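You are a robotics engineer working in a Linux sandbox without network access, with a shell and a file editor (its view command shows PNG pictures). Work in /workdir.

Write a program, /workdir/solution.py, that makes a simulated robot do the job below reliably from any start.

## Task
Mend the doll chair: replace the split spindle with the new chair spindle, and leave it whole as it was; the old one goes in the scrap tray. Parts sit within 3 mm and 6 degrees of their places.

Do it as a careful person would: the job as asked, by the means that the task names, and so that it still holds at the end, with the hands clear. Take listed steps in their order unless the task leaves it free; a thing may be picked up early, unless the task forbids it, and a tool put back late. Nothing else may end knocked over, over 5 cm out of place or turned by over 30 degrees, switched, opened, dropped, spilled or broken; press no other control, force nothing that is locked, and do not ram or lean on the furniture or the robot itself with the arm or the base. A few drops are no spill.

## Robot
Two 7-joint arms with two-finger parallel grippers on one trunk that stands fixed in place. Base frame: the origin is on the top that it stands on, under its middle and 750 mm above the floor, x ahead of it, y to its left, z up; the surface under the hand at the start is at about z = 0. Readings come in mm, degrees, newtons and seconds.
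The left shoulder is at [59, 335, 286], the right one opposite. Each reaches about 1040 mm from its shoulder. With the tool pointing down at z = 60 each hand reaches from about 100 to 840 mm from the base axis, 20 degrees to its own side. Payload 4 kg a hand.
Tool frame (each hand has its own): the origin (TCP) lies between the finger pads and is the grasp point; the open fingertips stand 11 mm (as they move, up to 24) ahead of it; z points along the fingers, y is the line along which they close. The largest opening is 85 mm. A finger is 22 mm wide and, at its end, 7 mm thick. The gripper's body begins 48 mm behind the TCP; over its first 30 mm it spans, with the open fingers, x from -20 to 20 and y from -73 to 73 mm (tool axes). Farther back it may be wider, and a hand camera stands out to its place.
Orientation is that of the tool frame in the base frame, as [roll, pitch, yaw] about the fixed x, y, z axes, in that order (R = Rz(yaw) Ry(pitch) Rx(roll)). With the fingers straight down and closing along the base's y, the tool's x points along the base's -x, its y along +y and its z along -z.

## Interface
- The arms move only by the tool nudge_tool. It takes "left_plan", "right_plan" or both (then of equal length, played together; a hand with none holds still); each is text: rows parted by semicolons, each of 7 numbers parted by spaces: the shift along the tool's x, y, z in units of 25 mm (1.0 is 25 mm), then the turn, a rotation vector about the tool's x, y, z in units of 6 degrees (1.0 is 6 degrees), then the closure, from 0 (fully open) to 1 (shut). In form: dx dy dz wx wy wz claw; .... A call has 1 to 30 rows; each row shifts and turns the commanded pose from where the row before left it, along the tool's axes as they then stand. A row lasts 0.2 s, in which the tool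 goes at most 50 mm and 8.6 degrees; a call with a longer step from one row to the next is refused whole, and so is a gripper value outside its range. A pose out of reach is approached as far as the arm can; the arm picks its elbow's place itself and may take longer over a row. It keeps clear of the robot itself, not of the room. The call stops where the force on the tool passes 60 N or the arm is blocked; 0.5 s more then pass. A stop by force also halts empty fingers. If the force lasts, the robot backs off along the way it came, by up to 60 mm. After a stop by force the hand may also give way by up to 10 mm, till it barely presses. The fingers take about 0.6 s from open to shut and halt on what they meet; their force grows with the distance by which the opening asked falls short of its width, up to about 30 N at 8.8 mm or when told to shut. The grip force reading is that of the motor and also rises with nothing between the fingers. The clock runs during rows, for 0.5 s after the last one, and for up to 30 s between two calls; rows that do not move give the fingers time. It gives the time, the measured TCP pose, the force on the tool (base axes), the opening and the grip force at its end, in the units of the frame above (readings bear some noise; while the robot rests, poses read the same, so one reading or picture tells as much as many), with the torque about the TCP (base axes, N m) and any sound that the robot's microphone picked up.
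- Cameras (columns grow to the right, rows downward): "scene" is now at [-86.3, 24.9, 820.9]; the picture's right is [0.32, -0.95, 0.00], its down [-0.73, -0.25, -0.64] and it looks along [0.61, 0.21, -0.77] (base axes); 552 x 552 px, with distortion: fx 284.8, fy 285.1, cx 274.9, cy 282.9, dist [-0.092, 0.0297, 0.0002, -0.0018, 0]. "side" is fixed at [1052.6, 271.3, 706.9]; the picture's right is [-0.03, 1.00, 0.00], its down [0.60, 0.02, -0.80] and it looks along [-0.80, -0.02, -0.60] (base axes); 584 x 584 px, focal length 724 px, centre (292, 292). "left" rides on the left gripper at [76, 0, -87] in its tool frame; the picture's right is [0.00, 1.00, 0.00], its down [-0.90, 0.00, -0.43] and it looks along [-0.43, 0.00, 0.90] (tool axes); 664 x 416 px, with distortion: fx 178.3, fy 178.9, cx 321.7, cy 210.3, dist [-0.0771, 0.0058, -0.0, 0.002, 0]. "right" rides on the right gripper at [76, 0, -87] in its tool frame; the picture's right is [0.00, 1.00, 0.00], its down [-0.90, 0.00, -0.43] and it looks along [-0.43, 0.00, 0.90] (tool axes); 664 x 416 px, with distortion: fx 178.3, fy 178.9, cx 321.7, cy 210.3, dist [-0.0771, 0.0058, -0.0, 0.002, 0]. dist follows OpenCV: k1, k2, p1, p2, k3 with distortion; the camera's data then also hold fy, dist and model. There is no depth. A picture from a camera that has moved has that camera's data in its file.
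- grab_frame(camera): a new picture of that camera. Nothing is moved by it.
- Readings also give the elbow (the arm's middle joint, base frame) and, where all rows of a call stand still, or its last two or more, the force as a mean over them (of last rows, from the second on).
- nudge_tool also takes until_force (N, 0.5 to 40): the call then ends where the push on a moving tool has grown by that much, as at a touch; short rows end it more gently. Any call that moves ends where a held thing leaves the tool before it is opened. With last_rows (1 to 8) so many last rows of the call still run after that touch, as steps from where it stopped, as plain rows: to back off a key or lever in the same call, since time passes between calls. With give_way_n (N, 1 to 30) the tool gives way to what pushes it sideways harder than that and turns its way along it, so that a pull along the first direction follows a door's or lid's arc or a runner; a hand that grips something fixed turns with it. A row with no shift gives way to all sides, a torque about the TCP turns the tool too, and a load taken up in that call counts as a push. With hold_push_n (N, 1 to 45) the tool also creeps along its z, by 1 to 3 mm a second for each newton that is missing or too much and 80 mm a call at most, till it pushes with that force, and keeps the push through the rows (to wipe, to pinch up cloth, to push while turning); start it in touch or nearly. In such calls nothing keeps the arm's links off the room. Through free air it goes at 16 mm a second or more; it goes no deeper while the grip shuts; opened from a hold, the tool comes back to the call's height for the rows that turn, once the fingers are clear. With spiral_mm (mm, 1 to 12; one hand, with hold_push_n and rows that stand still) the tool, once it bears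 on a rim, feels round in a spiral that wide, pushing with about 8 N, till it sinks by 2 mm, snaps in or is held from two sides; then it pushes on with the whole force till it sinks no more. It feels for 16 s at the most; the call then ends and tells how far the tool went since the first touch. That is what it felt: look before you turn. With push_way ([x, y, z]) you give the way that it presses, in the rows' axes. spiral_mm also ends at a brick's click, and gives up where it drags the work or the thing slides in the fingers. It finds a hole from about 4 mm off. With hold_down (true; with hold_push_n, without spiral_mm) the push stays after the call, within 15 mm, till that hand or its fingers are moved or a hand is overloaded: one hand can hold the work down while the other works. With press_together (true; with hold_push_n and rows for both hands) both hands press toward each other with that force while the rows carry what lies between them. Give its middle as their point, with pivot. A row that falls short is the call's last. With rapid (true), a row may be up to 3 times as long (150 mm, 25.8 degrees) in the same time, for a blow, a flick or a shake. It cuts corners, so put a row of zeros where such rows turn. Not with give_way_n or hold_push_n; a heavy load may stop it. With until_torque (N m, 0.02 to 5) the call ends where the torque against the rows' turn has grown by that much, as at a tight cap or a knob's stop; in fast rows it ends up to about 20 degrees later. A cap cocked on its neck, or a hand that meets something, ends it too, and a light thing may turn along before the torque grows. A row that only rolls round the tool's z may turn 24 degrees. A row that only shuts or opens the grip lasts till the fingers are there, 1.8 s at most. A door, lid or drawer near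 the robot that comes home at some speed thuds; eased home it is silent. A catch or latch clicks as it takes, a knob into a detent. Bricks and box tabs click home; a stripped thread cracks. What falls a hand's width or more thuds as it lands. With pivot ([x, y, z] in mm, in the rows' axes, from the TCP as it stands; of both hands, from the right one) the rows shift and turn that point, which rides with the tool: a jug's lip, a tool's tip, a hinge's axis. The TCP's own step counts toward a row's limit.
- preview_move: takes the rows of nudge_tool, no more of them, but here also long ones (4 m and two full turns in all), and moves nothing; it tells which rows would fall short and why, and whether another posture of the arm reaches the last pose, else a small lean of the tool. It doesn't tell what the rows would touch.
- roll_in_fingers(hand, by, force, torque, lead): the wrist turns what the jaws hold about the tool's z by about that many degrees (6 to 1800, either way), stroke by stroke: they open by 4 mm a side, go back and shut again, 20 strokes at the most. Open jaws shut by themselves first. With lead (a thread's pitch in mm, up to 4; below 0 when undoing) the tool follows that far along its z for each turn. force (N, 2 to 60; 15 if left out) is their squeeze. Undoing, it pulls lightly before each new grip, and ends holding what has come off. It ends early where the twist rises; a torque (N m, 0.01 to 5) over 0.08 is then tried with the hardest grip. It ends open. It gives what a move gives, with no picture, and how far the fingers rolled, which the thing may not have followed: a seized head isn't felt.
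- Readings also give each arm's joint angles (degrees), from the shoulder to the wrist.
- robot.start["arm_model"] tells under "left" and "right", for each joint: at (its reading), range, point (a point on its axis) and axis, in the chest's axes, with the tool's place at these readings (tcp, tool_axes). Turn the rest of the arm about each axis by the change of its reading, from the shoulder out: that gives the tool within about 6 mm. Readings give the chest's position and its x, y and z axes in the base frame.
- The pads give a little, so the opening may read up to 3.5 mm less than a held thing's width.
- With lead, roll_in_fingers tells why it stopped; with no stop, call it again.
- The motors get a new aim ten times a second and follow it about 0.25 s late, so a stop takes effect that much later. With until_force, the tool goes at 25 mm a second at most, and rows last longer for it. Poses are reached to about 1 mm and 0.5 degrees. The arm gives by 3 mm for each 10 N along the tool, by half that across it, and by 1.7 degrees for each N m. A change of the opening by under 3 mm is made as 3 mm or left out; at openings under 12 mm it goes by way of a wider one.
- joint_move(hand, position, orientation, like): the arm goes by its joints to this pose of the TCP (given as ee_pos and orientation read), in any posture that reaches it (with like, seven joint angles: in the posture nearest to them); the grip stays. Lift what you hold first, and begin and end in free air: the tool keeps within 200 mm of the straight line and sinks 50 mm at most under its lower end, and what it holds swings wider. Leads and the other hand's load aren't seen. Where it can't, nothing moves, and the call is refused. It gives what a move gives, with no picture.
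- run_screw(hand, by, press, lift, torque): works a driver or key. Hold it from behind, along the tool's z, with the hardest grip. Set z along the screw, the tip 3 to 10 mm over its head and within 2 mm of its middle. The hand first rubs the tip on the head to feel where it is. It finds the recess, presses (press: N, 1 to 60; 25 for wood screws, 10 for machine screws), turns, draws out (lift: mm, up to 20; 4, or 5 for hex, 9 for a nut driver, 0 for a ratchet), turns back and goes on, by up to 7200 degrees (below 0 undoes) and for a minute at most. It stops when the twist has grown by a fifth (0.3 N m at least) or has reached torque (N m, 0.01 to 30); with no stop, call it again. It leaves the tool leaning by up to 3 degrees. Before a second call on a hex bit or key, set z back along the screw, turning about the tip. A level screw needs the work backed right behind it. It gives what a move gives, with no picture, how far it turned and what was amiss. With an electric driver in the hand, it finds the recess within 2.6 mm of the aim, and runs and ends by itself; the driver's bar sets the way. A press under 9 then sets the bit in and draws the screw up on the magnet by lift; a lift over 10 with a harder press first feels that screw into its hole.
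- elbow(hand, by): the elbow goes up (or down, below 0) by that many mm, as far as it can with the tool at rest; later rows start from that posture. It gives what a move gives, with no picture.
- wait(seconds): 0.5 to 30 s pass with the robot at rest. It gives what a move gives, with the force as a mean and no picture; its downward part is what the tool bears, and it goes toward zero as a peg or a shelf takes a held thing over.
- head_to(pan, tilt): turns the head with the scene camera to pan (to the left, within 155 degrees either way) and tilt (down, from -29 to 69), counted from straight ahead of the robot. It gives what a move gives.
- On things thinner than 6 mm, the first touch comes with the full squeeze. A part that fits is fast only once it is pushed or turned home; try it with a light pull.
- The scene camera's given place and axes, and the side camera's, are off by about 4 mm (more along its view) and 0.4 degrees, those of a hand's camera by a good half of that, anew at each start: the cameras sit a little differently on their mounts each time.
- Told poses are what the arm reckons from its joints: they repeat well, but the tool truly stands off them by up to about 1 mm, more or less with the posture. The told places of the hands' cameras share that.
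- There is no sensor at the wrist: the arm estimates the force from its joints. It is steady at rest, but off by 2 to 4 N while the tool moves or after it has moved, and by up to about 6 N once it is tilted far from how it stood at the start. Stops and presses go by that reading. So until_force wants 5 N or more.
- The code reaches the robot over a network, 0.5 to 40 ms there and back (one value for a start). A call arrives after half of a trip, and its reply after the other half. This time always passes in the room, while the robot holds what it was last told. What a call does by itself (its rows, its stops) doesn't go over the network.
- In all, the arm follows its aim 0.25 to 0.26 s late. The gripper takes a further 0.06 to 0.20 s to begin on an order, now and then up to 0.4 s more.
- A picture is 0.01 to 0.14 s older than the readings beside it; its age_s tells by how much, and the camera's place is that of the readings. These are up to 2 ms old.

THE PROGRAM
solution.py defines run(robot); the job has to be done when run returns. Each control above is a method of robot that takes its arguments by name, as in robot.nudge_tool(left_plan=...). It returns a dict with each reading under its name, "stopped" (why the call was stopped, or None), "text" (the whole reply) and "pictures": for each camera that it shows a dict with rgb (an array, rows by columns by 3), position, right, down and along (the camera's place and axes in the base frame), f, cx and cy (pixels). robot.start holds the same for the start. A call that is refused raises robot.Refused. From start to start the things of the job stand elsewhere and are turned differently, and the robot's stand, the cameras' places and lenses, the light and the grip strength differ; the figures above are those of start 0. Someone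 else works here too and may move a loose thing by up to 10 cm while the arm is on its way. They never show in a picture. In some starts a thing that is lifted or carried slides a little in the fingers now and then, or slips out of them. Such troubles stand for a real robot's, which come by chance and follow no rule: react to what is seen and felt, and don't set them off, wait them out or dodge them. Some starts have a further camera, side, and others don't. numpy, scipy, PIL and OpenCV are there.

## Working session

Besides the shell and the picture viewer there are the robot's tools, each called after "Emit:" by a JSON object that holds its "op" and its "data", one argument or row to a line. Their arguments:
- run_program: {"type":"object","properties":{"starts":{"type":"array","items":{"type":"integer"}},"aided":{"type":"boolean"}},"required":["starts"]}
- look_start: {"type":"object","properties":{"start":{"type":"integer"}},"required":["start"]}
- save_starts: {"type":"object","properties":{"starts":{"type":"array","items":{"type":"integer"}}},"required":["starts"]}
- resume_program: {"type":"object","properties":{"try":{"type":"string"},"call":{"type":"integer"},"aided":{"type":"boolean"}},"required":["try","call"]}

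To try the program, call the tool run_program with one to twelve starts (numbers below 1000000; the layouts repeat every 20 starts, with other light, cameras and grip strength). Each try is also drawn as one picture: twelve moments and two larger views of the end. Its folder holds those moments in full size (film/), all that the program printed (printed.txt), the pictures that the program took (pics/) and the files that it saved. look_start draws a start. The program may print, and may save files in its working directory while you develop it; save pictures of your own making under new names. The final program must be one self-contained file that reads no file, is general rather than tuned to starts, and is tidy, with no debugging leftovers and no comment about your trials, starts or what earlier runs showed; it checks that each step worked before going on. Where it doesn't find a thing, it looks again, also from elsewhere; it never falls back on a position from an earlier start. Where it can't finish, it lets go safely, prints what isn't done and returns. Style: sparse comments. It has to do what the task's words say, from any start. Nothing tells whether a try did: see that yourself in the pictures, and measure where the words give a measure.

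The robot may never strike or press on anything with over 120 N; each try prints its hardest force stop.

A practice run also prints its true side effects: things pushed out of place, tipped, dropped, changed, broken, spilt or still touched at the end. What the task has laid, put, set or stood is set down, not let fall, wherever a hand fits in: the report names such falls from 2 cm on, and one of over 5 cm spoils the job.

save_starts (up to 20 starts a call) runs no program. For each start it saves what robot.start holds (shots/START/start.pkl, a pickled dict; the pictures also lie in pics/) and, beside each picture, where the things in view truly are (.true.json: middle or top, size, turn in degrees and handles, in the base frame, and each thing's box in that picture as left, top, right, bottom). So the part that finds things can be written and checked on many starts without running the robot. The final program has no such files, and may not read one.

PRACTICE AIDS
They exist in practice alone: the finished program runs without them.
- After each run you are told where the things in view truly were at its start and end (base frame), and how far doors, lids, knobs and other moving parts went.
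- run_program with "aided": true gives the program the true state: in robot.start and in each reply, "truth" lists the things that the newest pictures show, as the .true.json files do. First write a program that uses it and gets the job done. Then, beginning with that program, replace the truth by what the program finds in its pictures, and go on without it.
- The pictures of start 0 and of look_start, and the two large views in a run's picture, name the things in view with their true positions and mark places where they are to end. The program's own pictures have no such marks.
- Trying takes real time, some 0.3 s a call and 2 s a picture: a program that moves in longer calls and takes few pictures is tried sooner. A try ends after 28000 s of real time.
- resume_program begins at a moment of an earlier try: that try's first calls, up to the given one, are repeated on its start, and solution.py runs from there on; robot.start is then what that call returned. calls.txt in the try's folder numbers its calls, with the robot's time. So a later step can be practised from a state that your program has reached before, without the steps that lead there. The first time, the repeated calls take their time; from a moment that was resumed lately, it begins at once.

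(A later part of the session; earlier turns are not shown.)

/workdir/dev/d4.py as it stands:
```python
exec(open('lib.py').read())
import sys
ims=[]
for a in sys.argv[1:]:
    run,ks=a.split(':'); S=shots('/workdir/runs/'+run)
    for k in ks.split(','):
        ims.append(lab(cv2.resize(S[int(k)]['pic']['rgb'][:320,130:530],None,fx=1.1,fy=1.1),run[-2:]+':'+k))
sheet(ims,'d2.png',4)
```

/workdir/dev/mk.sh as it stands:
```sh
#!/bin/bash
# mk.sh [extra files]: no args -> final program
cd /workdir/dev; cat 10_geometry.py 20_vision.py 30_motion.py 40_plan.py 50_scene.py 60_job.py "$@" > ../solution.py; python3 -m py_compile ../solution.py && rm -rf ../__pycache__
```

View /workdir/pics/d2.png

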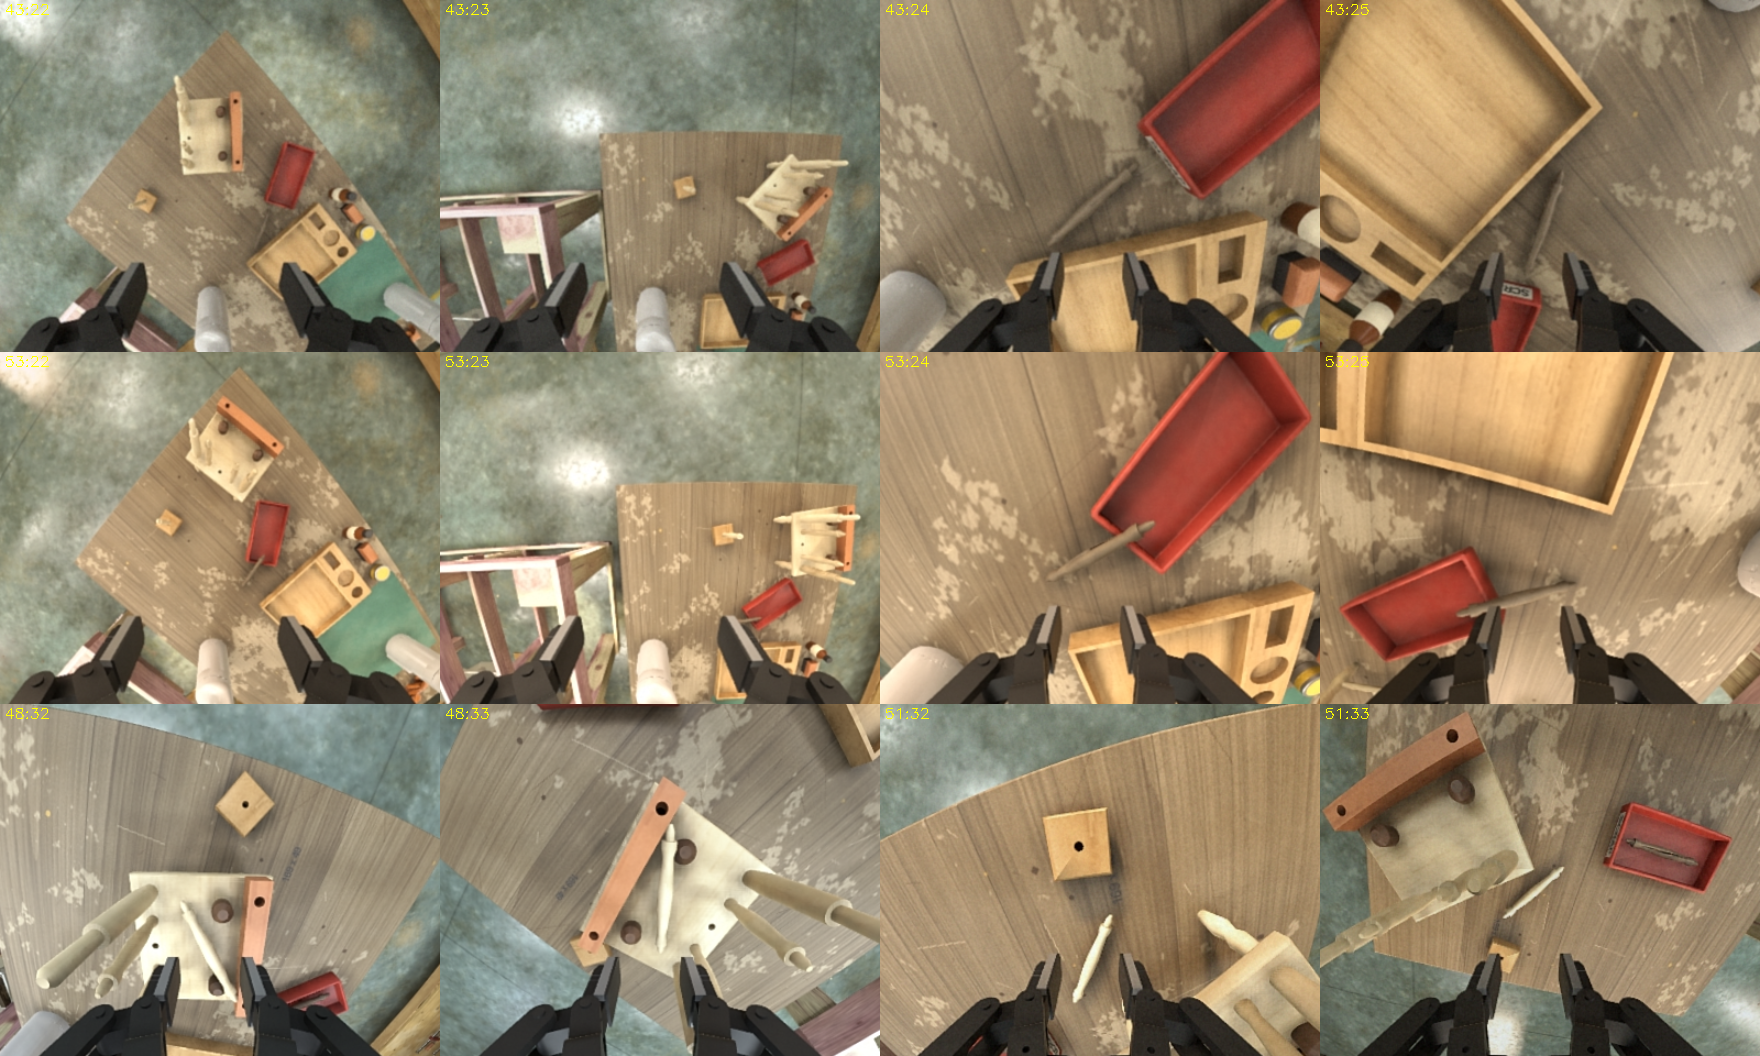

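```bash
cd /workdir/dev; ./mk.sh 90_dev.py
```

```text
(no output)
```

Emit:
{"op": "run_program", "data": {
  "starts": [54,55,56,57,58,59,60,61,62,63,64,65],
  "aided": true
}}

```text
start 54: the program ran to its end; ended at 422 s after 283 calls; force stops 0; side effects: none; picture: runs/029_start54/film.png
truly, at the start (base frame, mm): doll chair middle [595.0, 267.0, 122.0], turned -12.0 degrees; chair spindle middle [576.0, 322.0, 154.0], turned -12.0 degrees; chair spindle middle [407.0, 402.0, 71.0], turned 17.0 degrees; chair spindle middle [634.0, 310.0, 154.0], turned -12.0 degrees; crest rail middle [605.0, 316.0, 218.0], turned -12.0 degrees; walnut finial middle [546.0, 329.0, 243.0], turned -12.0 degrees; walnut finial middle [664.0, 304.0, 243.0], turned -12.0 degrees; split spindle middle [605.0, 316.0, 154.0], turned -12.0 degrees; chair scrap top [394.0, 207.0, 5.0], turned -145.0 degrees; oil bottle middle [407.0, -25.0, 45.0], turned 45.0 degrees; spindle holder middle [407.0, 402.0, 10.0], turned 17.0 degrees
truly, at the end (base frame, mm): doll chair middle [595.0, 268.0, 122.0], turned -12.0 degrees; chair spindle middle [576.0, 323.0, 154.0], turned -12.0 degrees; chair spindle middle [605.0, 317.0, 154.0], turned 78.0 degrees; chair spindle middle [634.0, 311.0, 154.0], turned -12.0 degrees; crest rail middle [605.0, 317.0, 218.0], turned -12.0 degrees; walnut finial middle [546.0, 330.0, 243.0], turned -103.0 degrees; walnut finial middle [664.0, 305.0, 243.0], turned -11.0 degrees; split spindle middle [397.0, 208.0, 12.0], turned -145.0 degrees; chair scrap top [394.0, 207.0, 5.0], turned -144.0 degrees; oil bottle middle [407.0, -25.0, 45.0], turned 45.0 degrees; wax brush middle [353.0, -80.0, 20.0], turned 45.0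 degrees; beeswax tin middle [293.0, -140.0, 15.0], turned 45.0 degrees; spindle holder middle [406.0, 401.0, 10.0], turned 17.0 degrees

start 55: the program ran to its end; ended at 403 s after 267 calls; force stops 0; side effects: none; picture: runs/029_start55/film.png
truly, at the start (base frame, mm): doll chair middle [559.0, 286.0, 122.0], turned 6.0 degrees; chair spindle middle [524.0, 332.0, 154.0], turned 6.0 degrees; chair spindle middle [554.0, 505.0, 71.0], turned 44.0 degrees; chair spindle middle [584.0, 339.0, 154.0], turned 6.0 degrees; crest rail middle [554.0, 335.0, 218.0], turned 6.0 degrees; walnut finial middle [494.0, 329.0, 243.0], turned 6.0 degrees; walnut finial middle [614.0, 342.0, 243.0], turned 6.0 degrees; split spindle middle [554.0, 335.0, 154.0], turned 6.0 degrees; chair scrap top [349.0, 425.0, 5.0], turned 20.0 degrees; oil bottle middle [478.0, -25.0, 45.0], turned 45.0 degrees; wax brush middle [424.0, -80.0, 20.0], turned 45.0 degrees; oak gift tray middle [284.0, 53.0, 15.0], turned 45.0 degrees; beeswax tin middle [363.0, -140.0, 15.0], turned 45.0 degrees
truly, at the end (base frame, mm): doll chair middle [560.0, 286.0, 122.0], turned 6.0 degrees; chair spindle middle [526.0, 333.0, 154.0], turned 5.0 degrees; chair spindle middle [555.0, 336.0, 154.0], turned 96.0 degrees; chair spindle middle [585.0, 339.0, 154.0], turned 6.0 degrees; crest rail middle [555.0, 336.0, 218.0], turned 6.0 degrees; walnut finial middle [496.0, 330.0, 243.0], turned -98.0 degrees; walnut finial middle [615.0, 342.0, 243.0], turned 6.0 degrees; split spindle middle [349.0, 424.0, 12.0], turned 20.0 degrees; chair scrap top [349.0, 425.0, 5.0], turned 20.0 degrees; beeswax tin middle [363.0, -140.0, 15.0], turned 45.0 degrees; wax brush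 middle [424.0, -80.0, 20.0], turned 45.0 degrees; spindle holder middle [553.0, 504.0, 10.0], turned 44.0 degrees; oil bottle middle [478.0, -25.0, 45.0], turned 45.0 degrees

start 56: the program ran to its end; ended at 457 s after 318 calls; force stops 0; side effects: none; picture: runs/029_start56/film.png
truly, at the start (base frame, mm): doll chair middle [599.0, 307.0, 122.0], turned 1.0 degrees; chair spindle middle [568.0, 356.0, 154.0], turned 1.0 degrees; chair spindle middle [391.0, 439.0, 71.0], turned 40.0 degrees; chair spindle middle [628.0, 357.0, 154.0], turned 1.0 degrees; crest rail middle [598.0, 357.0, 218.0], turned 1.0 degrees; walnut finial middle [538.0, 355.0, 243.0], turned 1.0 degrees; walnut finial middle [658.0, 358.0, 243.0], turned 1.0 degrees; split spindle middle [598.0, 357.0, 154.0], turned 1.0 degrees; chair scrap top [471.0, 127.0, 5.0], turned -146.0 degrees; oil bottle middle [407.0, -25.0, 45.0], turned 45.0 degrees; wax brush middle [353.0, -80.0, 20.0], turned 45.0 degrees; spindle holder middle [391.0, 439.0, 10.0], turned 40.0 degrees; oak gift tray middle [213.0, 53.0, 15.0], turned 45.0 degrees
truly, at the end (base frame, mm): doll chair middle [599.0, 307.0, 122.0], turned 1.0 degrees; chair spindle middle [568.0, 356.0, 154.0], turned 0.0 degrees; chair spindle middle [598.0, 357.0, 154.0], turned 91.0 degrees; chair spindle middle [628.0, 358.0, 154.0], turned 1.0 degrees; crest rail middle [598.0, 357.0, 218.0], turned 1.0 degrees; walnut finial middle [538.0, 356.0, 243.0], turned -87.0 degrees; walnut finial middle [658.0, 358.0, 243.0], turned 1.0 degrees; split spindle middle [469.0, 127.0, 12.0], turned 33.0 degrees; chair scrap top [471.0, 127.0, 5.0], turned -146.0 degrees; oil bottle middle [407.0, -25.0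, 45.0], turned 45.0 degrees; wax brush middle [353.0, -80.0, 20.0], turned 45.0 degrees; beeswax tin middle [293.0, -140.0, 15.0], turned 45.0 degrees
Trouble: the split spindle does not come free
Trouble: the split spindle does not come free

start 57: the program ran to its end; ended at 410 s after 268 calls; force stops 0; side effects: none; picture: runs/029_start57/film.png
truly, at the start (base frame, mm): doll chair middle [544.0, 318.0, 122.0], turned 54.0 degrees; chair spindle middle [485.0, 322.0, 154.0], turned 54.0 degrees; chair spindle middle [517.0, 492.0, 71.0], turned 69.0 degrees; chair spindle middle [520.0, 371.0, 154.0], turned 54.0 degrees; crest rail middle [503.0, 347.0, 218.0], turned 54.0 degrees; walnut finial middle [468.0, 298.0, 243.0], turned 54.0 degrees; walnut finial middle [538.0, 395.0, 243.0], turned 54.0 degrees; split spindle middle [503.0, 347.0, 154.0], turned 54.0 degrees; chair scrap top [355.0, 406.0, 5.0], turned 23.0 degrees; oil bottle middle [478.0, -25.0, 45.0], turned 45.0 degrees; wax brush middle [424.0, -80.0, 20.0], turned 45.0 degrees; oak gift tray middle [284.0, 53.0, 15.0], turned 45.0 degrees; beeswax tin middle [363.0, -140.0, 15.0], turned 45.0 degrees
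truly, at the end (base frame, mm): doll chair middle [544.0, 318.0, 122.0], turned 54.0 degrees; chair spindle middle [486.0, 323.0, 154.0], turned 54.0 degrees; chair spindle middle [503.0, 348.0, 154.0], turned 9.0 degrees; chair spindle middle [521.0, 372.0, 154.0], turned 54.0 degrees; crest rail middle [504.0, 348.0, 218.0], turned 54.0 degrees; walnut finial middle [468.0, 299.0, 243.0], turned -35.0 degrees; walnut finial middle [539.0, 396.0, 243.0], turned 54.0 degrees; split spindle middle [356.0, 409.0, 12.0], turned 23.0 degrees; chair scrap top [355.0, 406.0, 5.0], turned 23.0 degrees; spindle holder middle [517.0, 492.0, 10.0], turned 69.0 degrees; beeswax tin middle [363.0, -140.0, 15.0], turned 45.0 degrees; wax brush middle [424.0, -80.0, 20.0], turned 45.0 degrees; oil bottle middle [478.0, -25.0, 45.0], turned 45.0 degrees; scrap tray middle [355.0, 406.0, 15.0], turned 23.0 degrees

start 58: the program ran to its end; ended at 455 s after 305 calls; force stops 0; side effects: none; picture: runs/029_start58/film.png
truly, at the start (base frame, mm): doll chair middle [615.0, 299.0, 122.0], turned 30.0 degrees; chair spindle middle [564.0, 327.0, 154.0], turned 30.0 degrees; chair spindle middle [374.0, 510.0, 71.0], turned 48.0 degrees; chair spindle middle [616.0, 357.0, 154.0], turned 30.0 degrees; crest rail middle [590.0, 342.0, 218.0], turned 30.0 degrees; walnut finial middle [538.0, 312.0, 243.0], turned 30.0 degrees; walnut finial middle [642.0, 372.0, 243.0], turned 30.0 degrees; split spindle middle [590.0, 342.0, 154.0], turned 30.0 degrees; chair scrap top [471.0, 111.0, 5.0], turned 156.0 degrees; oil bottle middle [407.0, -25.0, 45.0], turned 45.0 degrees; scrap tray middle [471.0, 111.0, 15.0], turned 156.0 degrees; wax brush middle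 [353.0, -80.0, 20.0], turned 45.0 degrees; oak gift tray middle [213.0, 53.0, 15.0], turned 45.0 degrees; beeswax tin middle [293.0, -140.0, 15.0], turned 45.0 degrees
truly, at the end (base frame, mm): doll chair middle [616.0, 300.0, 122.0], turned 29.0 degrees; chair spindle middle [566.0, 330.0, 154.0], turned 29.0 degrees; chair spindle middle [592.0, 344.0, 154.0], turned 104.0 degrees; chair spindle middle [618.0, 358.0, 154.0], turned 29.0 degrees; crest rail middle [592.0, 344.0, 218.0], turned 29.0 degrees; walnut finial middle [539.0, 315.0, 243.0], turned -59.0 degrees; walnut finial middle [645.0, 373.0, 243.0], turned 34.0 degrees; split spindle middle [469.0, 114.0, 12.0], turned -35.0 degrees; chair scrap top [471.0, 111.0, 5.0], turned 156.0 degrees; oil bottle middle [407.0, -25.0, 45.0], turned 45.0 degrees; wax brush middle [353.0, -80.0, 20.0], turned 45.0 degrees; beeswax tin middle [293.0, -140.0, 15.0], turned 45.0 degrees

start 59: the program ran to its end; ended at 412 s after 274 calls; force stops 0; side effects: none; picture: runs/029_start59/film.png
truly, at the start (base frame, mm): doll chair middle [536.0, 259.0, 122.0], turned 9.0 degrees; chair spindle middle [498.0, 304.0, 154.0], turned 9.0 degrees; chair spindle middle [460.0, 444.0, 71.0], turned 67.0 degrees; chair spindle middle [558.0, 313.0, 154.0], turned 9.0 degrees; crest rail middle [528.0, 309.0, 218.0], turned 9.0 degrees; walnut finial middle [469.0, 299.0, 243.0], turned 9.0 degrees; walnut finial middle [587.0, 318.0, 243.0], turned 9.0 degrees; split spindle middle [528.0, 309.0, 154.0], turned 9.0 degrees; chair scrap top [304.0, 383.0, 5.0], turned 54.0 degrees; oil bottle middle [407.0, -25.0, 45.0], turned 45.0 degrees; wax brush middle [353.0, -80.0, 20.0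], turned 45.0 degrees; oak gift tray middle [213.0, 53.0, 15.0], turned 45.0 degrees; beeswax tin middle [293.0, -140.0, 15.0], turned 45.0 degrees
truly, at the end (base frame, mm): doll chair middle [536.0, 260.0, 122.0], turned 9.0 degrees; chair spindle middle [499.0, 305.0, 154.0], turned 8.0 degrees; chair spindle middle [529.0, 310.0, 154.0], turned 128.0 degrees; chair spindle middle [559.0, 314.0, 154.0], turned 8.0 degrees; crest rail middle [529.0, 310.0, 218.0], turned 9.0 degrees; walnut finial middle [470.0, 301.0, 243.0], turned -77.0 degrees; walnut finial middle [588.0, 319.0, 243.0], turned 10.0 degrees; split spindle middle [304.0, 383.0, 12.0], turned 42.0 degrees; chair scrap top [304.0, 383.0, 5.0], turned 54.0 degrees; oil bottle middle [407.0, -25.0, 45.0], turned 45.0 degrees; wax brush middle [353.0, -80.0, 20.0], turned 45.0 degrees; spindle holder middle [460.0, 444.0, 10.0], turned 67.0 degrees; beeswax tin middle [293.0, -140.0, 15.0], turned 45.0 degrees

start 60: the program ran to its end; ended at 421 s after 289 calls; force stops 0; side effects: none; picture: runs/029_start60/film.png
truly, at the start (base frame, mm): doll chair middle [594.0, 217.0, 122.0], turned 54.0 degrees; chair spindle middle [536.0, 223.0, 154.0], turned 54.0 degrees; chair spindle middle [571.0, 433.0, 71.0], turned 63.0 degrees; chair spindle middle [572.0, 271.0, 154.0], turned 54.0 degrees; crest rail middle [554.0, 247.0, 218.0], turned 54.0 degrees; walnut finial middle [518.0, 199.0, 243.0], turned 54.0 degrees; walnut finial middle [590.0, 295.0, 243.0], turned 54.0 degrees; split spindle middle [554.0, 247.0, 154.0], turned 54.0 degrees; chair scrap top [459.0, 346.0, 5.0], turned 130.0 degrees; oil bottle middle [407.0, -25.0, 45.0], turned 45.0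 degrees; wax brush middle [353.0, -80.0, 20.0], turned 45.0 degrees; beeswax tin middle [293.0, -140.0, 15.0], turned 45.0 degrees; oak gift tray middle [213.0, 53.0, 15.0], turned 45.0 degrees
truly, at the end (base frame, mm): doll chair middle [595.0, 220.0, 122.0], turned 53.0 degrees; chair spindle middle [537.0, 225.0, 154.0], turned 53.0 degrees; chair spindle middle [555.0, 250.0, 154.0], turned 8.0 degrees; chair spindle middle [573.0, 274.0, 154.0], turned 53.0 degrees; crest rail middle [555.0, 249.0, 218.0], turned 53.0 degrees; walnut finial middle [519.0, 201.0, 243.0], turned -37.0 degrees; walnut finial middle [591.0, 298.0, 243.0], turned 53.0 degrees; split spindle middle [459.0, 347.0, 12.0], turned -37.0 degrees; chair scrap top [459.0, 346.0, 5.0], turned 130.0 degrees; spindle holder middle [571.0, 433.0, 10.0], turned 63.0 degrees; scrap tray middle [459.0, 346.0, 15.0], turned 130.0 degrees; oil bottle middle [407.0, -25.0, 45.0], turned 45.0 degrees; wax brush middle [353.0, -80.0, 20.0], turned 45.0 degrees; beeswax tin middle [293.0, -140.0, 15.0], turned 45.0 degrees

start 61: the program ran to its end; ended at 447 s after 302 calls; force stops 0; side effects: none; picture: runs/029_start61/film.png
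truly, at the start (base frame, mm): doll chair middle [593.0, 205.0, 122.0], turned 59.0 degrees; chair spindle middle [535.0, 205.0, 154.0], turned 59.0 degrees; chair spindle middle [484.0, 507.0, 71.0], turned 24.0 degrees; chair spindle middle [566.0, 257.0, 154.0], turned 59.0 degrees; crest rail middle [550.0, 231.0, 218.0], turned 59.0 degrees; walnut finial middle [519.0, 179.0, 243.0], turned 59.0 degrees; walnut finial middle [581.0, 282.0, 243.0], turned 59.0 degrees; split spindle middle [550.0, 231.0, 154.0], turned 59.0 degrees; chair scrap top [431.0, 316.0, 5.0], turned 143.0 degrees; oil bottle middle [407.0, -25.0, 45.0], turned 45.0 degrees; wax brush middle [353.0, -80.0, 20.0], turned 45.0 degrees; oak gift tray middle [213.0, 53.0, 15.0], turned 45.0 degrees; beeswax tin middle [293.0, -140.0, 15.0], turned 45.0 degrees
truly, at the end (base frame, mm): doll chair middle [592.0, 204.0, 122.0], turned 58.0 degrees; chair spindle middle [534.0, 205.0, 154.0], turned 57.0 degrees; chair spindle middle [550.0, 230.0, 154.0], turned -32.0 degrees; chair spindle middle [566.0, 255.0, 154.0], turned 57.0 degrees; crest rail middle [550.0, 230.0, 218.0], turned 58.0 degrees; walnut finial middle [518.0, 179.0, 243.0], turned -10.0 degrees; walnut finial middle [582.0, 281.0, 243.0], turned 56.0 degrees; split spindle middle [431.0, 316.0, 12.0], turned -37.0 degrees; chair scrap top [431.0, 316.0, 5.0], turned 143.0 degrees; scrap tray middle [431.0, 316.0, 15.0], turned 143.0 degrees; oil bottle middle [407.0, -25.0, 45.0], turned 45.0 degrees; wax brush middle [353.0, -80.0, 20.0], turned 45.0 degrees; beeswax tin middle [293.0, -140.0, 15.0], turned 45.0 degrees

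start 62: the program ran to its end; ended at 425 s after 287 calls; force stops 0; side effects: none; picture: runs/029_start62/film.png
truly, at the start (base frame, mm): doll chair middle [478.0, 459.0, 122.0], turned 93.0 degrees; chair spindle middle [429.0, 426.0, 154.0], turned 93.0 degrees; chair spindle middle [587.0, 583.0, 71.0], turned 66.0 degrees; chair spindle middle [426.0, 486.0, 154.0], turned 93.0 degrees; crest rail middle [428.0, 456.0, 218.0], turned 93.0 degrees; walnut finial middle [431.0, 396.0, 243.0], turned 93.0 degrees; walnut finial middle [425.0, 516.0, 243.0], turned 93.0 degrees; split spindle middle [428.0, 456.0, 154.0], turned 93.0 degrees; chair scrap top [599.0, 245.0, 5.0], turned 19.0 degrees; oil bottle middle [513.0, 10.0, 45.0], turned 45.0 degrees; oak gift tray middle [319.0, 88.0, 15.0], turned 45.0 degrees; wax brush middle [459.0, -45.0, 20.0], turned 45.0 degrees; beeswax tin middle [399.0, -105.0, 15.0], turned 45.0 degrees
truly, at the end (base frame, mm): doll chair middle [478.0, 459.0, 122.0], turned 93.0 degrees; chair spindle middle [430.0, 427.0, 154.0], turned 93.0 degrees; chair spindle middle [428.0, 457.0, 154.0], turned 123.0 degrees; chair spindle middle [427.0, 487.0, 154.0], turned 93.0 degrees; crest rail middle [428.0, 457.0, 218.0], turned 93.0 degrees; walnut finial middle [431.0, 397.0, 243.0], turned 48.0 degrees; walnut finial middle [425.0, 517.0, 243.0], turned 94.0 degrees; split spindle middle [599.0, 242.0, 12.0], turned 19.0 degrees; chair scrap top [599.0, 245.0, 5.0], turned 19.0 degrees; beeswax tin middle [399.0, -105.0, 15.0], turned 45.0 degrees; spindle holder middle [587.0, 583.0, 10.0], turned 66.0 degrees; wax brush middle [459.0, -45.0, 20.0], turned 45.0 degrees

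start 63: the program ran to its end; ended at 797 s after 462 calls; force stops 0; side effects: none; picture: runs/029_start63/film.png
truly, at the start (base frame, mm): doll chair middle [538.0, 334.0, 122.0], turned 4.0 degrees; chair spindle middle [505.0, 382.0, 154.0], turned 4.0 degrees; chair spindle middle [385.0, 520.0, 71.0], turned 60.0 degrees; chair spindle middle [564.0, 385.0, 154.0], turned 4.0 degrees; crest rail middle [535.0, 384.0, 218.0], turned 4.0 degrees; walnut finial middle [475.0, 380.0, 243.0], turned 4.0 degrees; walnut finial middle [594.0, 387.0, 243.0], turned 4.0 degrees; split spindle middle [535.0, 384.0, 154.0], turned 4.0 degrees; chair scrap top [452.0, 119.0, 5.0], turned -106.0 degrees; oil bottle middle [407.0, -25.0, 45.0], turned 45.0 degrees; scrap tray middle [452.0, 119.0, 15.0], turned -106.0 degrees; wax brush middle [353.0, -80.0, 20.0], turned 45.0 degrees; spindle holder middle [385.0, 520.0, 10.0], turned 60.0 degrees; oak gift tray middle [213.0, 53.0, 15.0], turned 45.0 degrees; beeswax tin middle [293.0, -140.0, 15.0], turned 45.0 degrees
truly, at the end (base frame, mm): doll chair middle [538.0, 334.0, 122.0], turned 4.0 degrees; chair spindle middle [505.0, 382.0, 154.0], turned 4.0 degrees; chair spindle middle [534.0, 383.0, 154.0], turned 109.0 degrees; chair spindle middle [565.0, 386.0, 154.0], turned 4.0 degrees; crest rail middle [534.0, 384.0, 218.0], turned 3.0 degrees; walnut finial middle [594.0, 388.0, 243.0], turned -109.0 degrees; walnut finial middle [475.0, 380.0, 243.0], turned -31.0 degrees; split spindle middle [452.0, 119.0, 12.0], turned -107.0 degrees; chair scrap top [452.0, 119.0, 5.0], turned -106.0 degrees; oil bottle middle [407.0, -25.0, 45.0], turned 45.0 degrees; wax brush middle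 [353.0, -80.0, 20.0], turned 45.0 degrees; beeswax tin middle [293.0, -140.0, 15.0], turned 45.0 degrees
Trouble: the left hand lost its hold
Trouble: the finial or what bears it has moved
Trouble: the finial or what bears it has moved

start 64: the program ran to its end; ended at 422 s after 285 calls; force stops 0; side effects: none; picture: runs/029_start64/film.png
truly, at the start (base frame, mm): doll chair middle [675.0, 288.0, 122.0], turned 117.0 degrees; chair spindle middle [644.0, 239.0, 154.0], turned 117.0 degrees; chair spindle middle [561.0, 438.0, 71.0], turned 6.0 degrees; chair spindle middle [617.0, 293.0, 154.0], turned 117.0 degrees; crest rail middle [630.0, 266.0, 218.0], turned 117.0 degrees; walnut finial middle [657.0, 212.0, 243.0], turned 117.0 degrees; walnut finial middle [604.0, 319.0, 243.0], turned 117.0 degrees; split spindle middle [630.0, 266.0, 154.0], turned 117.0 degrees; chair scrap top [457.0, 380.0, 5.0], turned 52.0 degrees; oil bottle middle [513.0, 10.0, 45.0], turned 45.0 degrees; wax brush middle [459.0, -45.0, 20.0], turned 45.0 degrees; oak gift tray middle [319.0, 88.0, 15.0], turned 45.0 degrees; beeswax tin middle [399.0, -105.0, 15.0], turned 45.0 degrees; scrap tray middle [457.0, 380.0, 15.0], turned 52.0 degrees; spindle holder middle [561.0, 438.0, 10.0], turned 6.0 degrees
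truly, at the end (base frame, mm): doll chair middle [675.0, 289.0, 122.0], turned 116.0 degrees; chair spindle middle [643.0, 240.0, 154.0], turned 116.0 degrees; chair spindle middle [630.0, 267.0, 154.0], turned 53.0 degrees; chair spindle middle [617.0, 294.0, 154.0], turned 116.0 degrees; crest rail middle [630.0, 267.0, 218.0], turned 116.0 degrees; walnut finial middle [657.0, 213.0, 243.0], turned 49.0 degrees; walnut finial middle [603.0, 321.0, 243.0], turned 127.0 degrees; split spindle middle [456.0, 379.0, 12.0], turned -127.0 degrees; chair scrap top [457.0, 380.0, 5.0], turned 52.0 degrees; spindle holder middle [561.0, 438.0, 10.0], turned 6.0 degrees; scrap tray middle [457.0, 380.0, 15.0], turned 52.0 degrees; beeswax tin middle [399.0, -105.0, 15.0], turned 45.0 degrees; wax brush middle [459.0, -45.0, 20.0], turned 45.0 degrees

start 65: the program ran to its end; ended at 454 s after 293 calls; force stops 0; side effects: none; picture: runs/029_start65/film.png
truly, at the start (base frame, mm): doll chair middle [568.0, 366.0, 122.0], turned -8.0 degrees; chair spindle middle [546.0, 420.0, 154.0], turned -8.0 degrees; chair spindle middle [614.0, 562.0, 71.0], turned 14.0 degrees; chair spindle middle [605.0, 411.0, 154.0], turned -8.0 degrees; crest rail middle [575.0, 416.0, 218.0], turned -8.0 degrees; walnut finial middle [516.0, 424.0, 243.0], turned -8.0 degrees; walnut finial middle [635.0, 407.0, 243.0], turned -8.0 degrees; split spindle middle [575.0, 416.0, 154.0], turned -8.0 degrees; chair scrap top [297.0, 372.0, 5.0], turned 29.0 degrees; oil bottle middle [478.0, 45.0, 45.0], turned 45.0 degrees; scrap tray middle [297.0, 372.0, 15.0], turned 29.0 degrees
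truly, at the end (base frame, mm): doll chair middle [568.0, 366.0, 122.0], turned -8.0 degrees; chair spindle middle [545.0, 420.0, 154.0], turned -8.0 degrees; chair spindle middle [575.0, 415.0, 154.0], turned 67.0 degrees; chair spindle middle [604.0, 411.0, 154.0], turned -8.0 degrees; crest rail middle [575.0, 416.0, 218.0], turned -8.0 degrees; walnut finial middle [515.0, 425.0, 243.0], turned -98.0 degrees; walnut finial middle [634.0, 407.0, 243.0], turned -7.0 degrees; split spindle middle [296.0, 371.0, 12.0], turned -151.0 degrees; chair scrap top [297.0, 372.0, 5.0], turned 29.0 degrees; spindle holder middle [614.0, 562.0, 10.0], turned 14.0 degrees; beeswax tin middle [363.0, -69.0, 15.0], turned 45.0 degrees; wax brush middle [424.0, -9.0, 20.0], turned 45.0 degrees
```

```bash
cd /workdir/dev; python3 sm.py 029 4 | cut -c1-230
```

```text
start54 ['end 283 421.6 cpu 58 mount [-2.   1.   0.8]'] cha.26 fin.33 fin*.36 cre.74 cre*.76 spl.25 spl*.22 scr.29 spi.40 new.28 new*.32
        23 scrap s0.29 d1.2/0.0 e[-0.6  0.3  0. ] split s0.45 d4.1/0.8 e[-0.2 -0.3  0. ]
start55 ['end 267 402.6 cpu 56 mount [ 0.8 -4.  -3.4]'] cha.27 fin.33 fin*.29 cre.60 cre*.66 spl.47 spl*.27 scr.31 spi.45 new.36 new*.46
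start56 ['end 318 456.7 cpu 61 mount [1.6 1.  0.9]'] cha.18 fin.37 fin*.34 cre.70 cre*.75 spl.25 spl*.19 scr.70 spi.31 new.41 new*.42
    !! Trouble: the split spindle does not come free
start57 ['end 268 409.5 cpu 56 mount [-3.8  2.8  3.8]'] cha.38 fin.44 fin*.39 cre.67 cre*.71 spl.38 spl*.28 scr.30 spi.45 new.31 new*.35
start58 ['end 305 455.0 cpu 58 mount [-0.4 -2.   3.8]'] cha.31 fin.25 fin*.28 cre.80 cre*.72 spl.41 spl*.31 scr.68 spi.47 new.27 new*.36
        23 scrap s0.68 d0.6/0.1 e[-0.9  1.   0. ] split s0.41 d3.8/0.5 e[-0.6  1.2  0. ]
       5 touches in step 243 373.0 finial held -> (-60, 0, 242.5) w 20.9 [ 7 38 
start59 ['end 274 411.5 cpu 57 mount [-0.2  0.9 -2.7]'] cha.28 fin.44 fin*.31 cre.78 cre*.81 spl.46 spl*.33 scr.25 spi.51 new.40 new*.44
start60 ['end 289 420.9 cpu 56 mount [0.  2.4 3.4]'] cha.27 fin.38 fin*.35 cre.61 cre*.65 spl.39 spl*.29 scr.35 spi.51 new.29 new*.29
          # refused joint_move it found no way there; nothing moved
start61 ['end 302 446.7 cpu 57 mount [ 0.8 -1.1 -3.2]'] cha.33 fin.47 fin*.36 cre.09 cre*.68 spl.43 spl*.25 scr.22 spi.48 new.35 new*.48
      ? detect crest rail 2 0.83 [633.9 172.9 116. ] 0 e [0.1 0.1 0. ]
start62 ['end 287 424.9 cpu 55 mount [ 0.5 -1.6 -0.3]'] cha.27 fin.48 fin*.39 cre.67 cre*.75 spl.36 spl*.33 scr.54 spi.51 new.44 new*.45
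        23 scrap s0.54 d0.8/0.1 e[-0.  -0.2  0. ] split s0.36 d3.3/0.6 e[-0.4 -0.8  0. ]
start63 ['end 462 797.2 cpu 132 mount [ 0.4 -1.1  2. ]'] cha.10 fin.00 fin*.09 cre.53 cre*.58 spl.28 spl*.24 scr.46 spi.44 new.43 new*.35
          # 212 347.4 nudge stopped in row 5 (left hand): the held thing left the tool
    !! Trouble: the left hand lost its hold
      ? detect crest rail 2 0.12 [533.2 381.6 218. ] 0 e [  10.8 -105.6 -102. ]
      ? detect crest rail 2 0.67 [544.2 275.3 116. ] 0 e [-0.2  0.7  0. ]
start64 ['end 285 422.2 cpu 56 mount [-0.6 -1.2  2.7]'] cha.41 fin.37 fin*.39 cre.63 cre*.76 spl.49 spl*.29 scr.52 spi.47 new.45 new*.45
start65 ['end 293 454.2 cpu 61 mount [-0.  -2.9  0.7]'] cha.15 fin.35 fin*.31 cre.64 cre*.71 spl.19 spl*.21 scr.22 spi.39 new.17 new*.24
      ? detect chair 2 True 0.44 [574.1 416.7   0. ] 0 e [-0.1 -1.2  0. ] 4s
```

```bash
cd /workdir/dev; sed -n 5,90p ../runs/029_start63/log.txt | cut -c1-190; echo; grep -n -B7 -A3 "does not come" ../runs/029_start56/log.txt | cut -c1-190
```

```text
step 17 35.4 finial  -> (-45, -71, 114.5) w 39.6 [-19  27 -16  71   8  84 107]
    5 chair s0.60 d0.2/0.0 e[0.5 0.8 0. ]
  press [-0.5 -4.8 15.7] [532.2 329.1 127.2]
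    6 chair s0.58 d0.3/0.0 e[ 0.5  0.5 -1. ] finia s0.52 d0.4/0.0 e[0.  0.6 0.4]
      # 43 101.8 nudge heard: pop
    7 chair s0.54 d0.7/0.2 e[ 0.9 -0.1 -1. ] finia s0.51 d0.2/0.2 e[-0.1  1.   0.5]
      # 58 118.5 nudge heard: pop
step 65 128.4 finial  -> (-45, -71, 114.5) w 38.0 [ -3  32   5  62  -3  86 -40]
    8 chair s0.57 d0.6/0.2 e[0.4 0.3 0. ] finia s0.50 d1.4/0.2 e[ 0.4  0.7 -0.1]
    9 chair s0.54 d0.0/0.1 e[0.3 0.4 0. ] finia* s0.41 d0.3/0.0 e[0.4 1.3 0.6]
step 81 144.2 finial held -> (-45, -71, 114.5) w 20.8 [ -3  16   5  91  -1  72 -40]
    10 chair s0.58 d0.7/0.1 e[0.4 1.  0. ] finia* s0.36 d0.5/0.0 e[ 1.  -0.4  0.6]
      # 87 155.8 nudge stopped in row 14 (left hand): touch
    11 chair s0.58 d0.3/0.1 e[0.4 0.7 0. ] finia s0.69 d0.3/0.1 e[1.  0.1 0.5]
step 91 159.1 finial  -> (45, -71, 114.5) w 38.0 [ -6  26 -12 100   7  55  33]
    12 chair s0.51 d0.8/0.0 e[-0.3  0.3  0. ] finia s0.54 d0.6/0.0 e[ 0.3 -0.3 -0. ]
    13 chair s0.49 d0.6/0.1 e[0.2 0.4 0. ] finia* s0.44 d0.8/0.0 e[0.4 0.2 0.7]
step 104 174.7 finial held -> (45, -71, 114.5) w 20.8 [-12  33 -10  65   6  82  44]
    14 chair s0.65 d0.3/0.0 e[-0.1  0.6  0. ] finia* s0.39 d0.1/0.0 e[ 1.2 -0.6  0.9]
      # 111 186.2 nudge stopped in row 16 (left hand): touch
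    15 chair s0.57 d0.3/0.1 e[0.1 0.5 0. ] finia s0.76 d0.5/0.0 e[0.1 0.5 0.5]
step 115 189.3 crest rail  -> (0, -102, 116.0) w 38.0 [ -5  36 -10  81   7  63  34]
    16 chair s0.57 d0.2/0.0 e[-0.1  0.6  0. ] crest s0.58 d0.1/0.1 e[0.2 0.6 0. ]
    17 chair s0.83 d0.4/0.1 e[ 0.2 -0.4  0. ] crest* s0.66 d0.4/0.9 e[-0.2  0.2 -0.8]
step 129 206.8 crest rail held -> (0, -102, 116.0) w 20.1 [-7 24  0 79  0 77  3]
    18 chair s0.36 d0.8/0.2 e[0.1 0.5 0. ] crest* s0.62 d0.5/0.3 e[ 0.3  0.5 -0.2]
      # 135 224.1 nudge stopped in row 25 (left hand): touch
    19 chair s0.39 d0.2/0.1 e[0.1 0.3 0. ] crest s0.61 d1.5/0.2 e[0.  0.9 0. ]
step 139 227.2 split spindle  -> (0, 0, 20) w 36.3 [  5  30  -2  91   1  58 -10]
    20 chair s0.29 d0.9/0.1 e[-0.7 -0.4  0. ] split s0.28 d0.8/0.1 e[-0.2 -0.2  0. ]
    21 chair s0.24 d0.9/0.3 e[ 0.4 -0.2  0. ] split* s0.28 d0.4/0.0 e[ 0.2 -0.  -0.3]
step 152 248.4 split spindle held -> (0, 0, 20) w 11.9 [  27   35    2   98   54   75 -133]
    22 scrap s0.72 d0.3/0.1 e[0.2 0.  0. ] split* s0.24 d1.5/1.3 e[-0.4 -0.5 -1.6]
      # 163 274.4 nudge stopped in row 29 (left hand): touch
    23 scrap s0.46 d1.0/0.1 e[-0.6  0.6  0. ] split s0.46 d0.9/0.6 e[-0.2  0.8  0. ]
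step 167 277.7 new spindle  -> (0, 0, 154) w 20.1 [25 66  2 46 -6 98 -6]
    24 spind s0.45 d0.4/0.2 e[-0.2  0.5  0. ] new s s0.43 d0.6/0.2 e[ 0.   0.5 -0. ]
    25 spind s0.44 d0.5/0.2 e[0.3 0.4 0. ] new s* s0.35 d0.2/0.2 e[0.5 0.5 0.5]
step 180 300.6 new spindle held -> (0, 0, 154) w 11.9 [-31  21   0 113   0  46 106]
    26 chair s0.50 d0.4/0.2 e[-0.1 -0.3  0. ] new s* s0.54 d0.2/0.5 e[-0.7  0.2  0.4]
    27 chair s0.53 d0.5/0.1 e[0.1 0.1 0. ]
      # 192 320.6 nudge stopped in row 24 (left hand): touch
    28 chair s0.53 d0.1/0.0 e[0.1 0.1 0. ] new s s0.46 d0.3/0.1 e[-0.9  0.4  0. ]
step 196 323.7 crest rail  -> (0, 0, 218) w 21.4 [-6 25  1 84 -1 71 34]
    29 chair s0.38 d0.1/0.1 e[0.1 0.1 0. ] crest s0.68 d0.2/0.0 e[0.2 0.7 0. ]
    30 crest* s0.58 d0.7/0.4 e[ 0.4  0.3 -0.2]
step 211 341.1 crest rail held -> (0, 0, 218) w 20.1 [10 30  6 89 -4 61 -6]
      # 212 347.4 nudge stopped in row 5 (left hand): the held thing left the tool
!! Trouble: the left hand lost its hold
step 212 347.4 crest rail  -> (0, 0, 218) w 0.0 [ 3 24  7 80 -3 76  1]
  seek crest rail shot 31
  ? detect crest rail 2 0.12 [533.2 381.6 218. ] 0 e [  10.8 -105.6 -102. ]
  leads 2 0.49[548. 275. 116.] 0.45[563. 278. 116.] 0.45[533. 273. 116.] 0.41[578. 280. 116.] true [([544.0, 276.0, 116.0], 0)]
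  ? detect crest rail 2 0.67 [544.2 275.3 116. ] 0 e [-0.2  0.7  0. ]
step 232 384.1 crest rail  -> (0, 0, 218) w 40.3 [ -3  30 -15  85   8  66 107]
    37 chair s0.30 d0.4/0.1 e[0.  0.5 0. ] crest s0.65 d0.1/0.0 e[-0.2  0.6  0. ]
    38 crest* s0.59 d1.0/0.5 e[-0.4  0.9 -0.7]
step 245 402.9 crest rail held -> (0, 0, 218) w 20.1 [ 17  31  17  89 -10  62  -7]
    39 chair s0.50 d0.9/0.1 e[ 0.2 -0.4  0. ] crest* s0.65 d0.3/0.3 e[-0.3 -0.1 -0.8]
      # 255 430.8 nudge stopped in row 3 (left hand): touch
    40 chair s0.49 d0.5/0.2 e[-0.1  0.4  0. ] crest s0.53 d0.6/0.2 e[-0.1 -0.1 -0. ]
step 259 433.9 finial  -> (-60, 0, 242.5) w 36.3 [ 4 24 17 81 -7 75 10]
    41 chair s0.39 d0.7/0.1 e[0.3 1.  0. ] finia s0.00 d0.7/0.1 e[-3.2 29.4  0.5]
  seek finial shot 42
  ? detect finial 2 0.19 [493.2 307.2 114.5] 0 e [-2.2 30.8  0.5]
  ? detect finial 2 0.07 [468.3 400.   11.5] 0 e [ 22.7 -62.  103.5]
  leads 2 0.56[580. 358. 114.] 0.54[580. 358. 114.] 0.51[490. 338. 114.] 0.48[490. 338. 114.] true [([491.0, 338.0, 115.0], 0), ([581.0, 358.0, 115.0], 0)]
  ? detect finial 2 0.77 [580.4 358.4 114.5] 0 e [ 0.6 -0.4  0.5]
!! Trouble: the finial or what bears it has moved
step 289 491.8 finial  -> (-60, 0, 242.5) w 39.9 [  24   35   54   64  -27   93 -127]
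    50 chair s0.19 d0.0/0.0 e[0.3 1.  0. ] finia s0.29 d0.7/0.0 e[0.8 0.2 0.5]
  ? detect chair 2 True 0.53 [535.2 383.5   0. ] 0 e [-0.1  0.4  0. ] 3s
    53 finia* s0.09 d0.3/0.0 e[0.2 4.6 0.2]
step 316 547.4 finial held -> (-45, -71, 114.5) w 19.5 [22 48  1 80 43 76 49]
    54 chair s0.10 d0.0/0.0 e[-0.1  0.4  0. ] finia* s0.17 d0.4/0.0 e[1.6 3.6 0.2]
  ? detect chair 2 True 0.52 [535.3 383.2   0. ] 0 e [-0.3  0.7  0. ] 3s
      # 333 582.5 nudge stopped in row 15 (left hand): touch
    57 chair s0.14 d0.0/0.0 e[-0.3  0.7  0. ] finia s0.24 d1.6/0.0 e[0.3 2.2 0.5]
step 337 585.9 finial  -> (-60, 0, 242.5) w 37.6 [35 39 -2 99 44 71 39]
    58 chair s0.51 d0.7/0.1 e[0.4 0.6 0. ] finia s0.68 d1.8/0.1 e[0.3 0.3 0.5]
    59 finia* s0.47 d0.2/0.0 e[0.8 0.1 0.4]
step 352 606.7 finial held -> (-60, 0, 242.5) w 20.8 [  2  26   0 102   0  51  40]
    60 chair s0.53 d0.3/0.0 e[0.1 0.6 0. ] finia* s0.37 d0.2/0.0 e[0.4 0.2 0.3]
      # 359 618.9 nudge stopped in row 22 (left hand): touch
      # 360 623.2 nudge heard: snap | stopped in row 17 (left hand): touch
    61 chair s0.52 d0.9/0.0 e[-0.2  0.1  0. ] finia s0.38 d1.2/0.0 e[ 0.1 -0.2  0.5]

29-step 130 202.2 crest rail held -> (0, -102, 116.0) w 20.0 [-12  34 -17  65  10  82  -5]
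30-    18 chair s0.30 d0.5/0.2 e[0.2 0.7 0. ] crest* s0.81 d0.3/0.1 e[-0.4  0.3  0.1]
31-      # 136 213.7 nudge stopped in row 24 (left hand): touch
32-    19 chair s0.44 d0.0/0.1 e[0.4 0.7 0. ] crest s0.78 d0.6/0.0 e[0.5 0.1 0. ]
33-step 140 216.7 split spindle  -> (0, 0, 20) w 36.4 [ -1  39 -16  76  11  66 -17]
34-    20 chair s0.24 d0.7/0.1 e[-0.3  0.4  0. ] split s0.27 d0.7/0.2 e[-0.   0.4  0. ]
35-    21 chair s0.18 d0.0/0.0 e[-0.3  0.4  0. ] split* s0.19 d0.4/1.5 e[ 0.2 -0.3 -0. ]
36:!! Trouble: the split spindle does not come free
37-step 156 244.6 split spindle  -> (0, 0, 20) w 20.0 [29 42 -1 84 53 81 52]
38-    22 chair s0.23 d0.3/0.1 e[-0.1  0.4  0. ] split s0.27 d0.2/0.1 e[-0.   0.4 -0.1]
39-    23 chair s0.19 d0.0/0.0 e[-0.1  0.4  0. ] split* s0.22 d0.7/0.9 e[-0.4 -0.1  0.8]
40:!! Trouble: the split spindle does not come free
41-step 173 264.9 split spindle  -> (0, 0, 20) w 20.0 [29 42 -1 84 53 81 52]
42-    24 chair s0.25 d0.1/0.0 e[0.  0.5 0. ] split s0.25 d0.8/0.1 e[-0.3  0.5  0.6]
43-    25 chair s0.20 d0.4/0.2 e[0.  0.2 0. ] split* s0.25 d0.6/0.7 e[-0.3 -0.5  0. ]
```

```bash
cd /workdir/dev; grep -n -B4 -A3 "detect crest" ../runs/029_start61/log.txt | cut -c1-170; echo; sed -n '/step 231\|step 22[0-9]/,$p' ../runs/029_start58/log.txt | tail -24 | cut -c1-170; echo; grep -n -B3 -A4 "refused" ../runs/029_start60/log.txt | cut -c1-170; grep -n -B3 -A5 "detect chair 2 True 0.44" ../runs/029_start65/log.txt | tail -9 | cut -c1-170
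```

```text
47-    28 chair s0.39 d0.8/1.5 e[-0.2  0.8  0. ] new s s0.38 d0.8/1.5 e[-0.1  0.9 -0. ]
48-step 209 320.7 crest rail  -> (0, 0, 218) w 21.6 [  1  30 -17  78   9  74  73]
49-    29 chair s0.33 d0.6/0.6 e[0.2 0.3 0. ] crest s0.09 d1.0/0.6 e[-1.5 -3.9  0. ]
50-  seek crest rail shot 30
51:  ? detect crest rail 2 0.83 [633.9 172.9 116. ] 0 e [0.1 0.1 0. ]
52-    32 crest* s0.68 d0.4/0.6 e[ 0.1 -0.   0.4]
53-step 230 351.0 crest rail held -> (0, 0, 218) w 20.0 [  4  47 -24  61  18  75  97]
54-    33 chair s0.74 d0.6/0.2 e[-0.3  0.2  0. ] crest* s0.68 d0.3/0.2 e[ 0.1 -0.2  0.6]

step 228 356.6 finial  -> (-60, 0, 242.5) w 36.3 [  5  31  11  69  -6  80 -24]
    33 chair s0.41 d0.4/0.2 e[-1.4  1.2  0. ] finia s0.60 d0.1/0.2 e[0.  0.4 0.5]
    34 finia* s0.35 d0.2/0.0 e[-0.4  0.7  0.1]
step 243 373.0 finial held -> (-60, 0, 242.5) w 20.9 [ 7 38 -1 81  1 61  8]
    35 chair s0.58 d0.2/0.2 e[-1.5  1.   0. ] finia* s0.37 d0.2/0.0 e[ 0.3  0.7 -0.2]
      # 252 384.5 nudge stopped in row 11 (left hand): touch
      # 256 389.7 nudge stopped in row 13 (left hand): touch
      # 262 396.2 nudge stopped in row 12 (left hand): touch
      # 268 402.4 nudge stopped in row 11 (left hand): touch
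      # 271 408.6 nudge stopped in row 21 (left hand): touch
      # 272 412.5 nudge heard: snap
    36 chair s0.61 d0.7/0.1 e[-0.9  1.   0. ] finia s0.40 d1.7/0.1 e[-0.   0.7  0.4]
step 277 416.9 finial  -> (60, 0, 242.5) w 38.1 [ 2 24  0 78  0 78 13]
    37 chair s0.53 d0.1/0.1 e[-0.8  0.9  0. ] finia s0.58 d0.1/0.1 e[-0.4  0.2  0.5]
    38 finia* s0.38 d0.3/0.0 e[-0.1  1.  -0.4]
step 289 431.3 finial held -> (60, 0, 242.5) w 20.9 [ 2 48  0 62  0 71 13]
    39 chair s0.41 d0.4/0.2 e[-0.5  0.6  0. ] finia* s0.36 d0.3/0.0 e[0.3 0.6 0.6]
      # 298 444.8 nudge stopped in row 22 (left hand): touch
      # 299 448.7 nudge heard: snap
    40 chair s0.42 d1.3/0.6 e[-1.  -0.1  0. ] finia s0.37 d0.5/0.6 e[0.1 0.3 0.4]
end 305 455.0 cpu 58 mount [-0.4 -2.   3.8]

34-    20 chair s0.53 d0.5/0.1 e[ 0.5 -0.2  0. ] split s0.62 d0.5/0.1 e[ 0.7 -0.9  0. ]
35-    21 chair s0.62 d0.2/0.0 e[ 0.5 -0.4  0. ] split* s0.45 d0.3/0.2 e[ 0.4 -0.4 -0.8]
36-step 152 240.3 split spindle held -> (0, 0, 20) w 11.9 [ -15   18    0  132 -103   41  143]
37:      # refused joint_move it found no way there; nothing moved
38-    22 scrap s0.57 d1.1/0.2 e[ 0.3 -1.1  0. ] split* s0.29 d0.2/0.3 e[ 0.5 -0.2 -1. ]
39-      # 163 259.6 nudge stopped in row 27 (left hand): touch
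40-    23 scrap s0.35 d1.7/0.7 e[-1.  -0.1  0. ] split s0.39 d2.0/0.1 e[-1.3 -1.4  0. ]
41-step 167 262.9 new spindle  -> (0, 0, 154) w 20.5 [ 45  32  18 132  58  24  42]
32-    19 chair s0.36 d0.1/0.1 e[ 0.1 -0.8  0. ] crest s0.75 d0.7/0.2 e[ 0.1 -0.5  0. ]
33-step 139 221.2 split spindle  -> (0, 0, 20) w 36.3 [-20  37 -37  86  24  64 -13]
34-    20 chair s0.15 d0.0/0.0 e[ 0.1 -0.8  0. ] split s0.19 d0.1/0.1 e[ 1.1 -0.2  0. ]
35:  ? detect chair 2 True 0.44 [574.1 416.7   0. ] 0 e [-0.1 -1.2  0. ] 4s
36-    23 chair s0.57 d0.5/0.3 e[-0.2 -1.7  0. ] split* s0.21 d0.6/0.8 e[ 0.  -1.7 -0. ]
37-step 163 269.7 split spindle held -> (0, 0, 20) w 11.8 [  22   39    3   90   54   76 -128]
38-    24 scrap s0.40 d1.1/0.1 e[ 0.1 -0.6  0. ] split* s0.32 d0.6/1.3 e[-0.4 -0.9  0.9]
39-      # 171 294.4 nudge stopped in row 28 (left hand): touch
40-    25 scrap s0.22 d0.2/0.1 e[ 0.1 -0.4  0. ] split s0.49 d1.8/0.4 e[ 0.9 -1.5  0. ]
```

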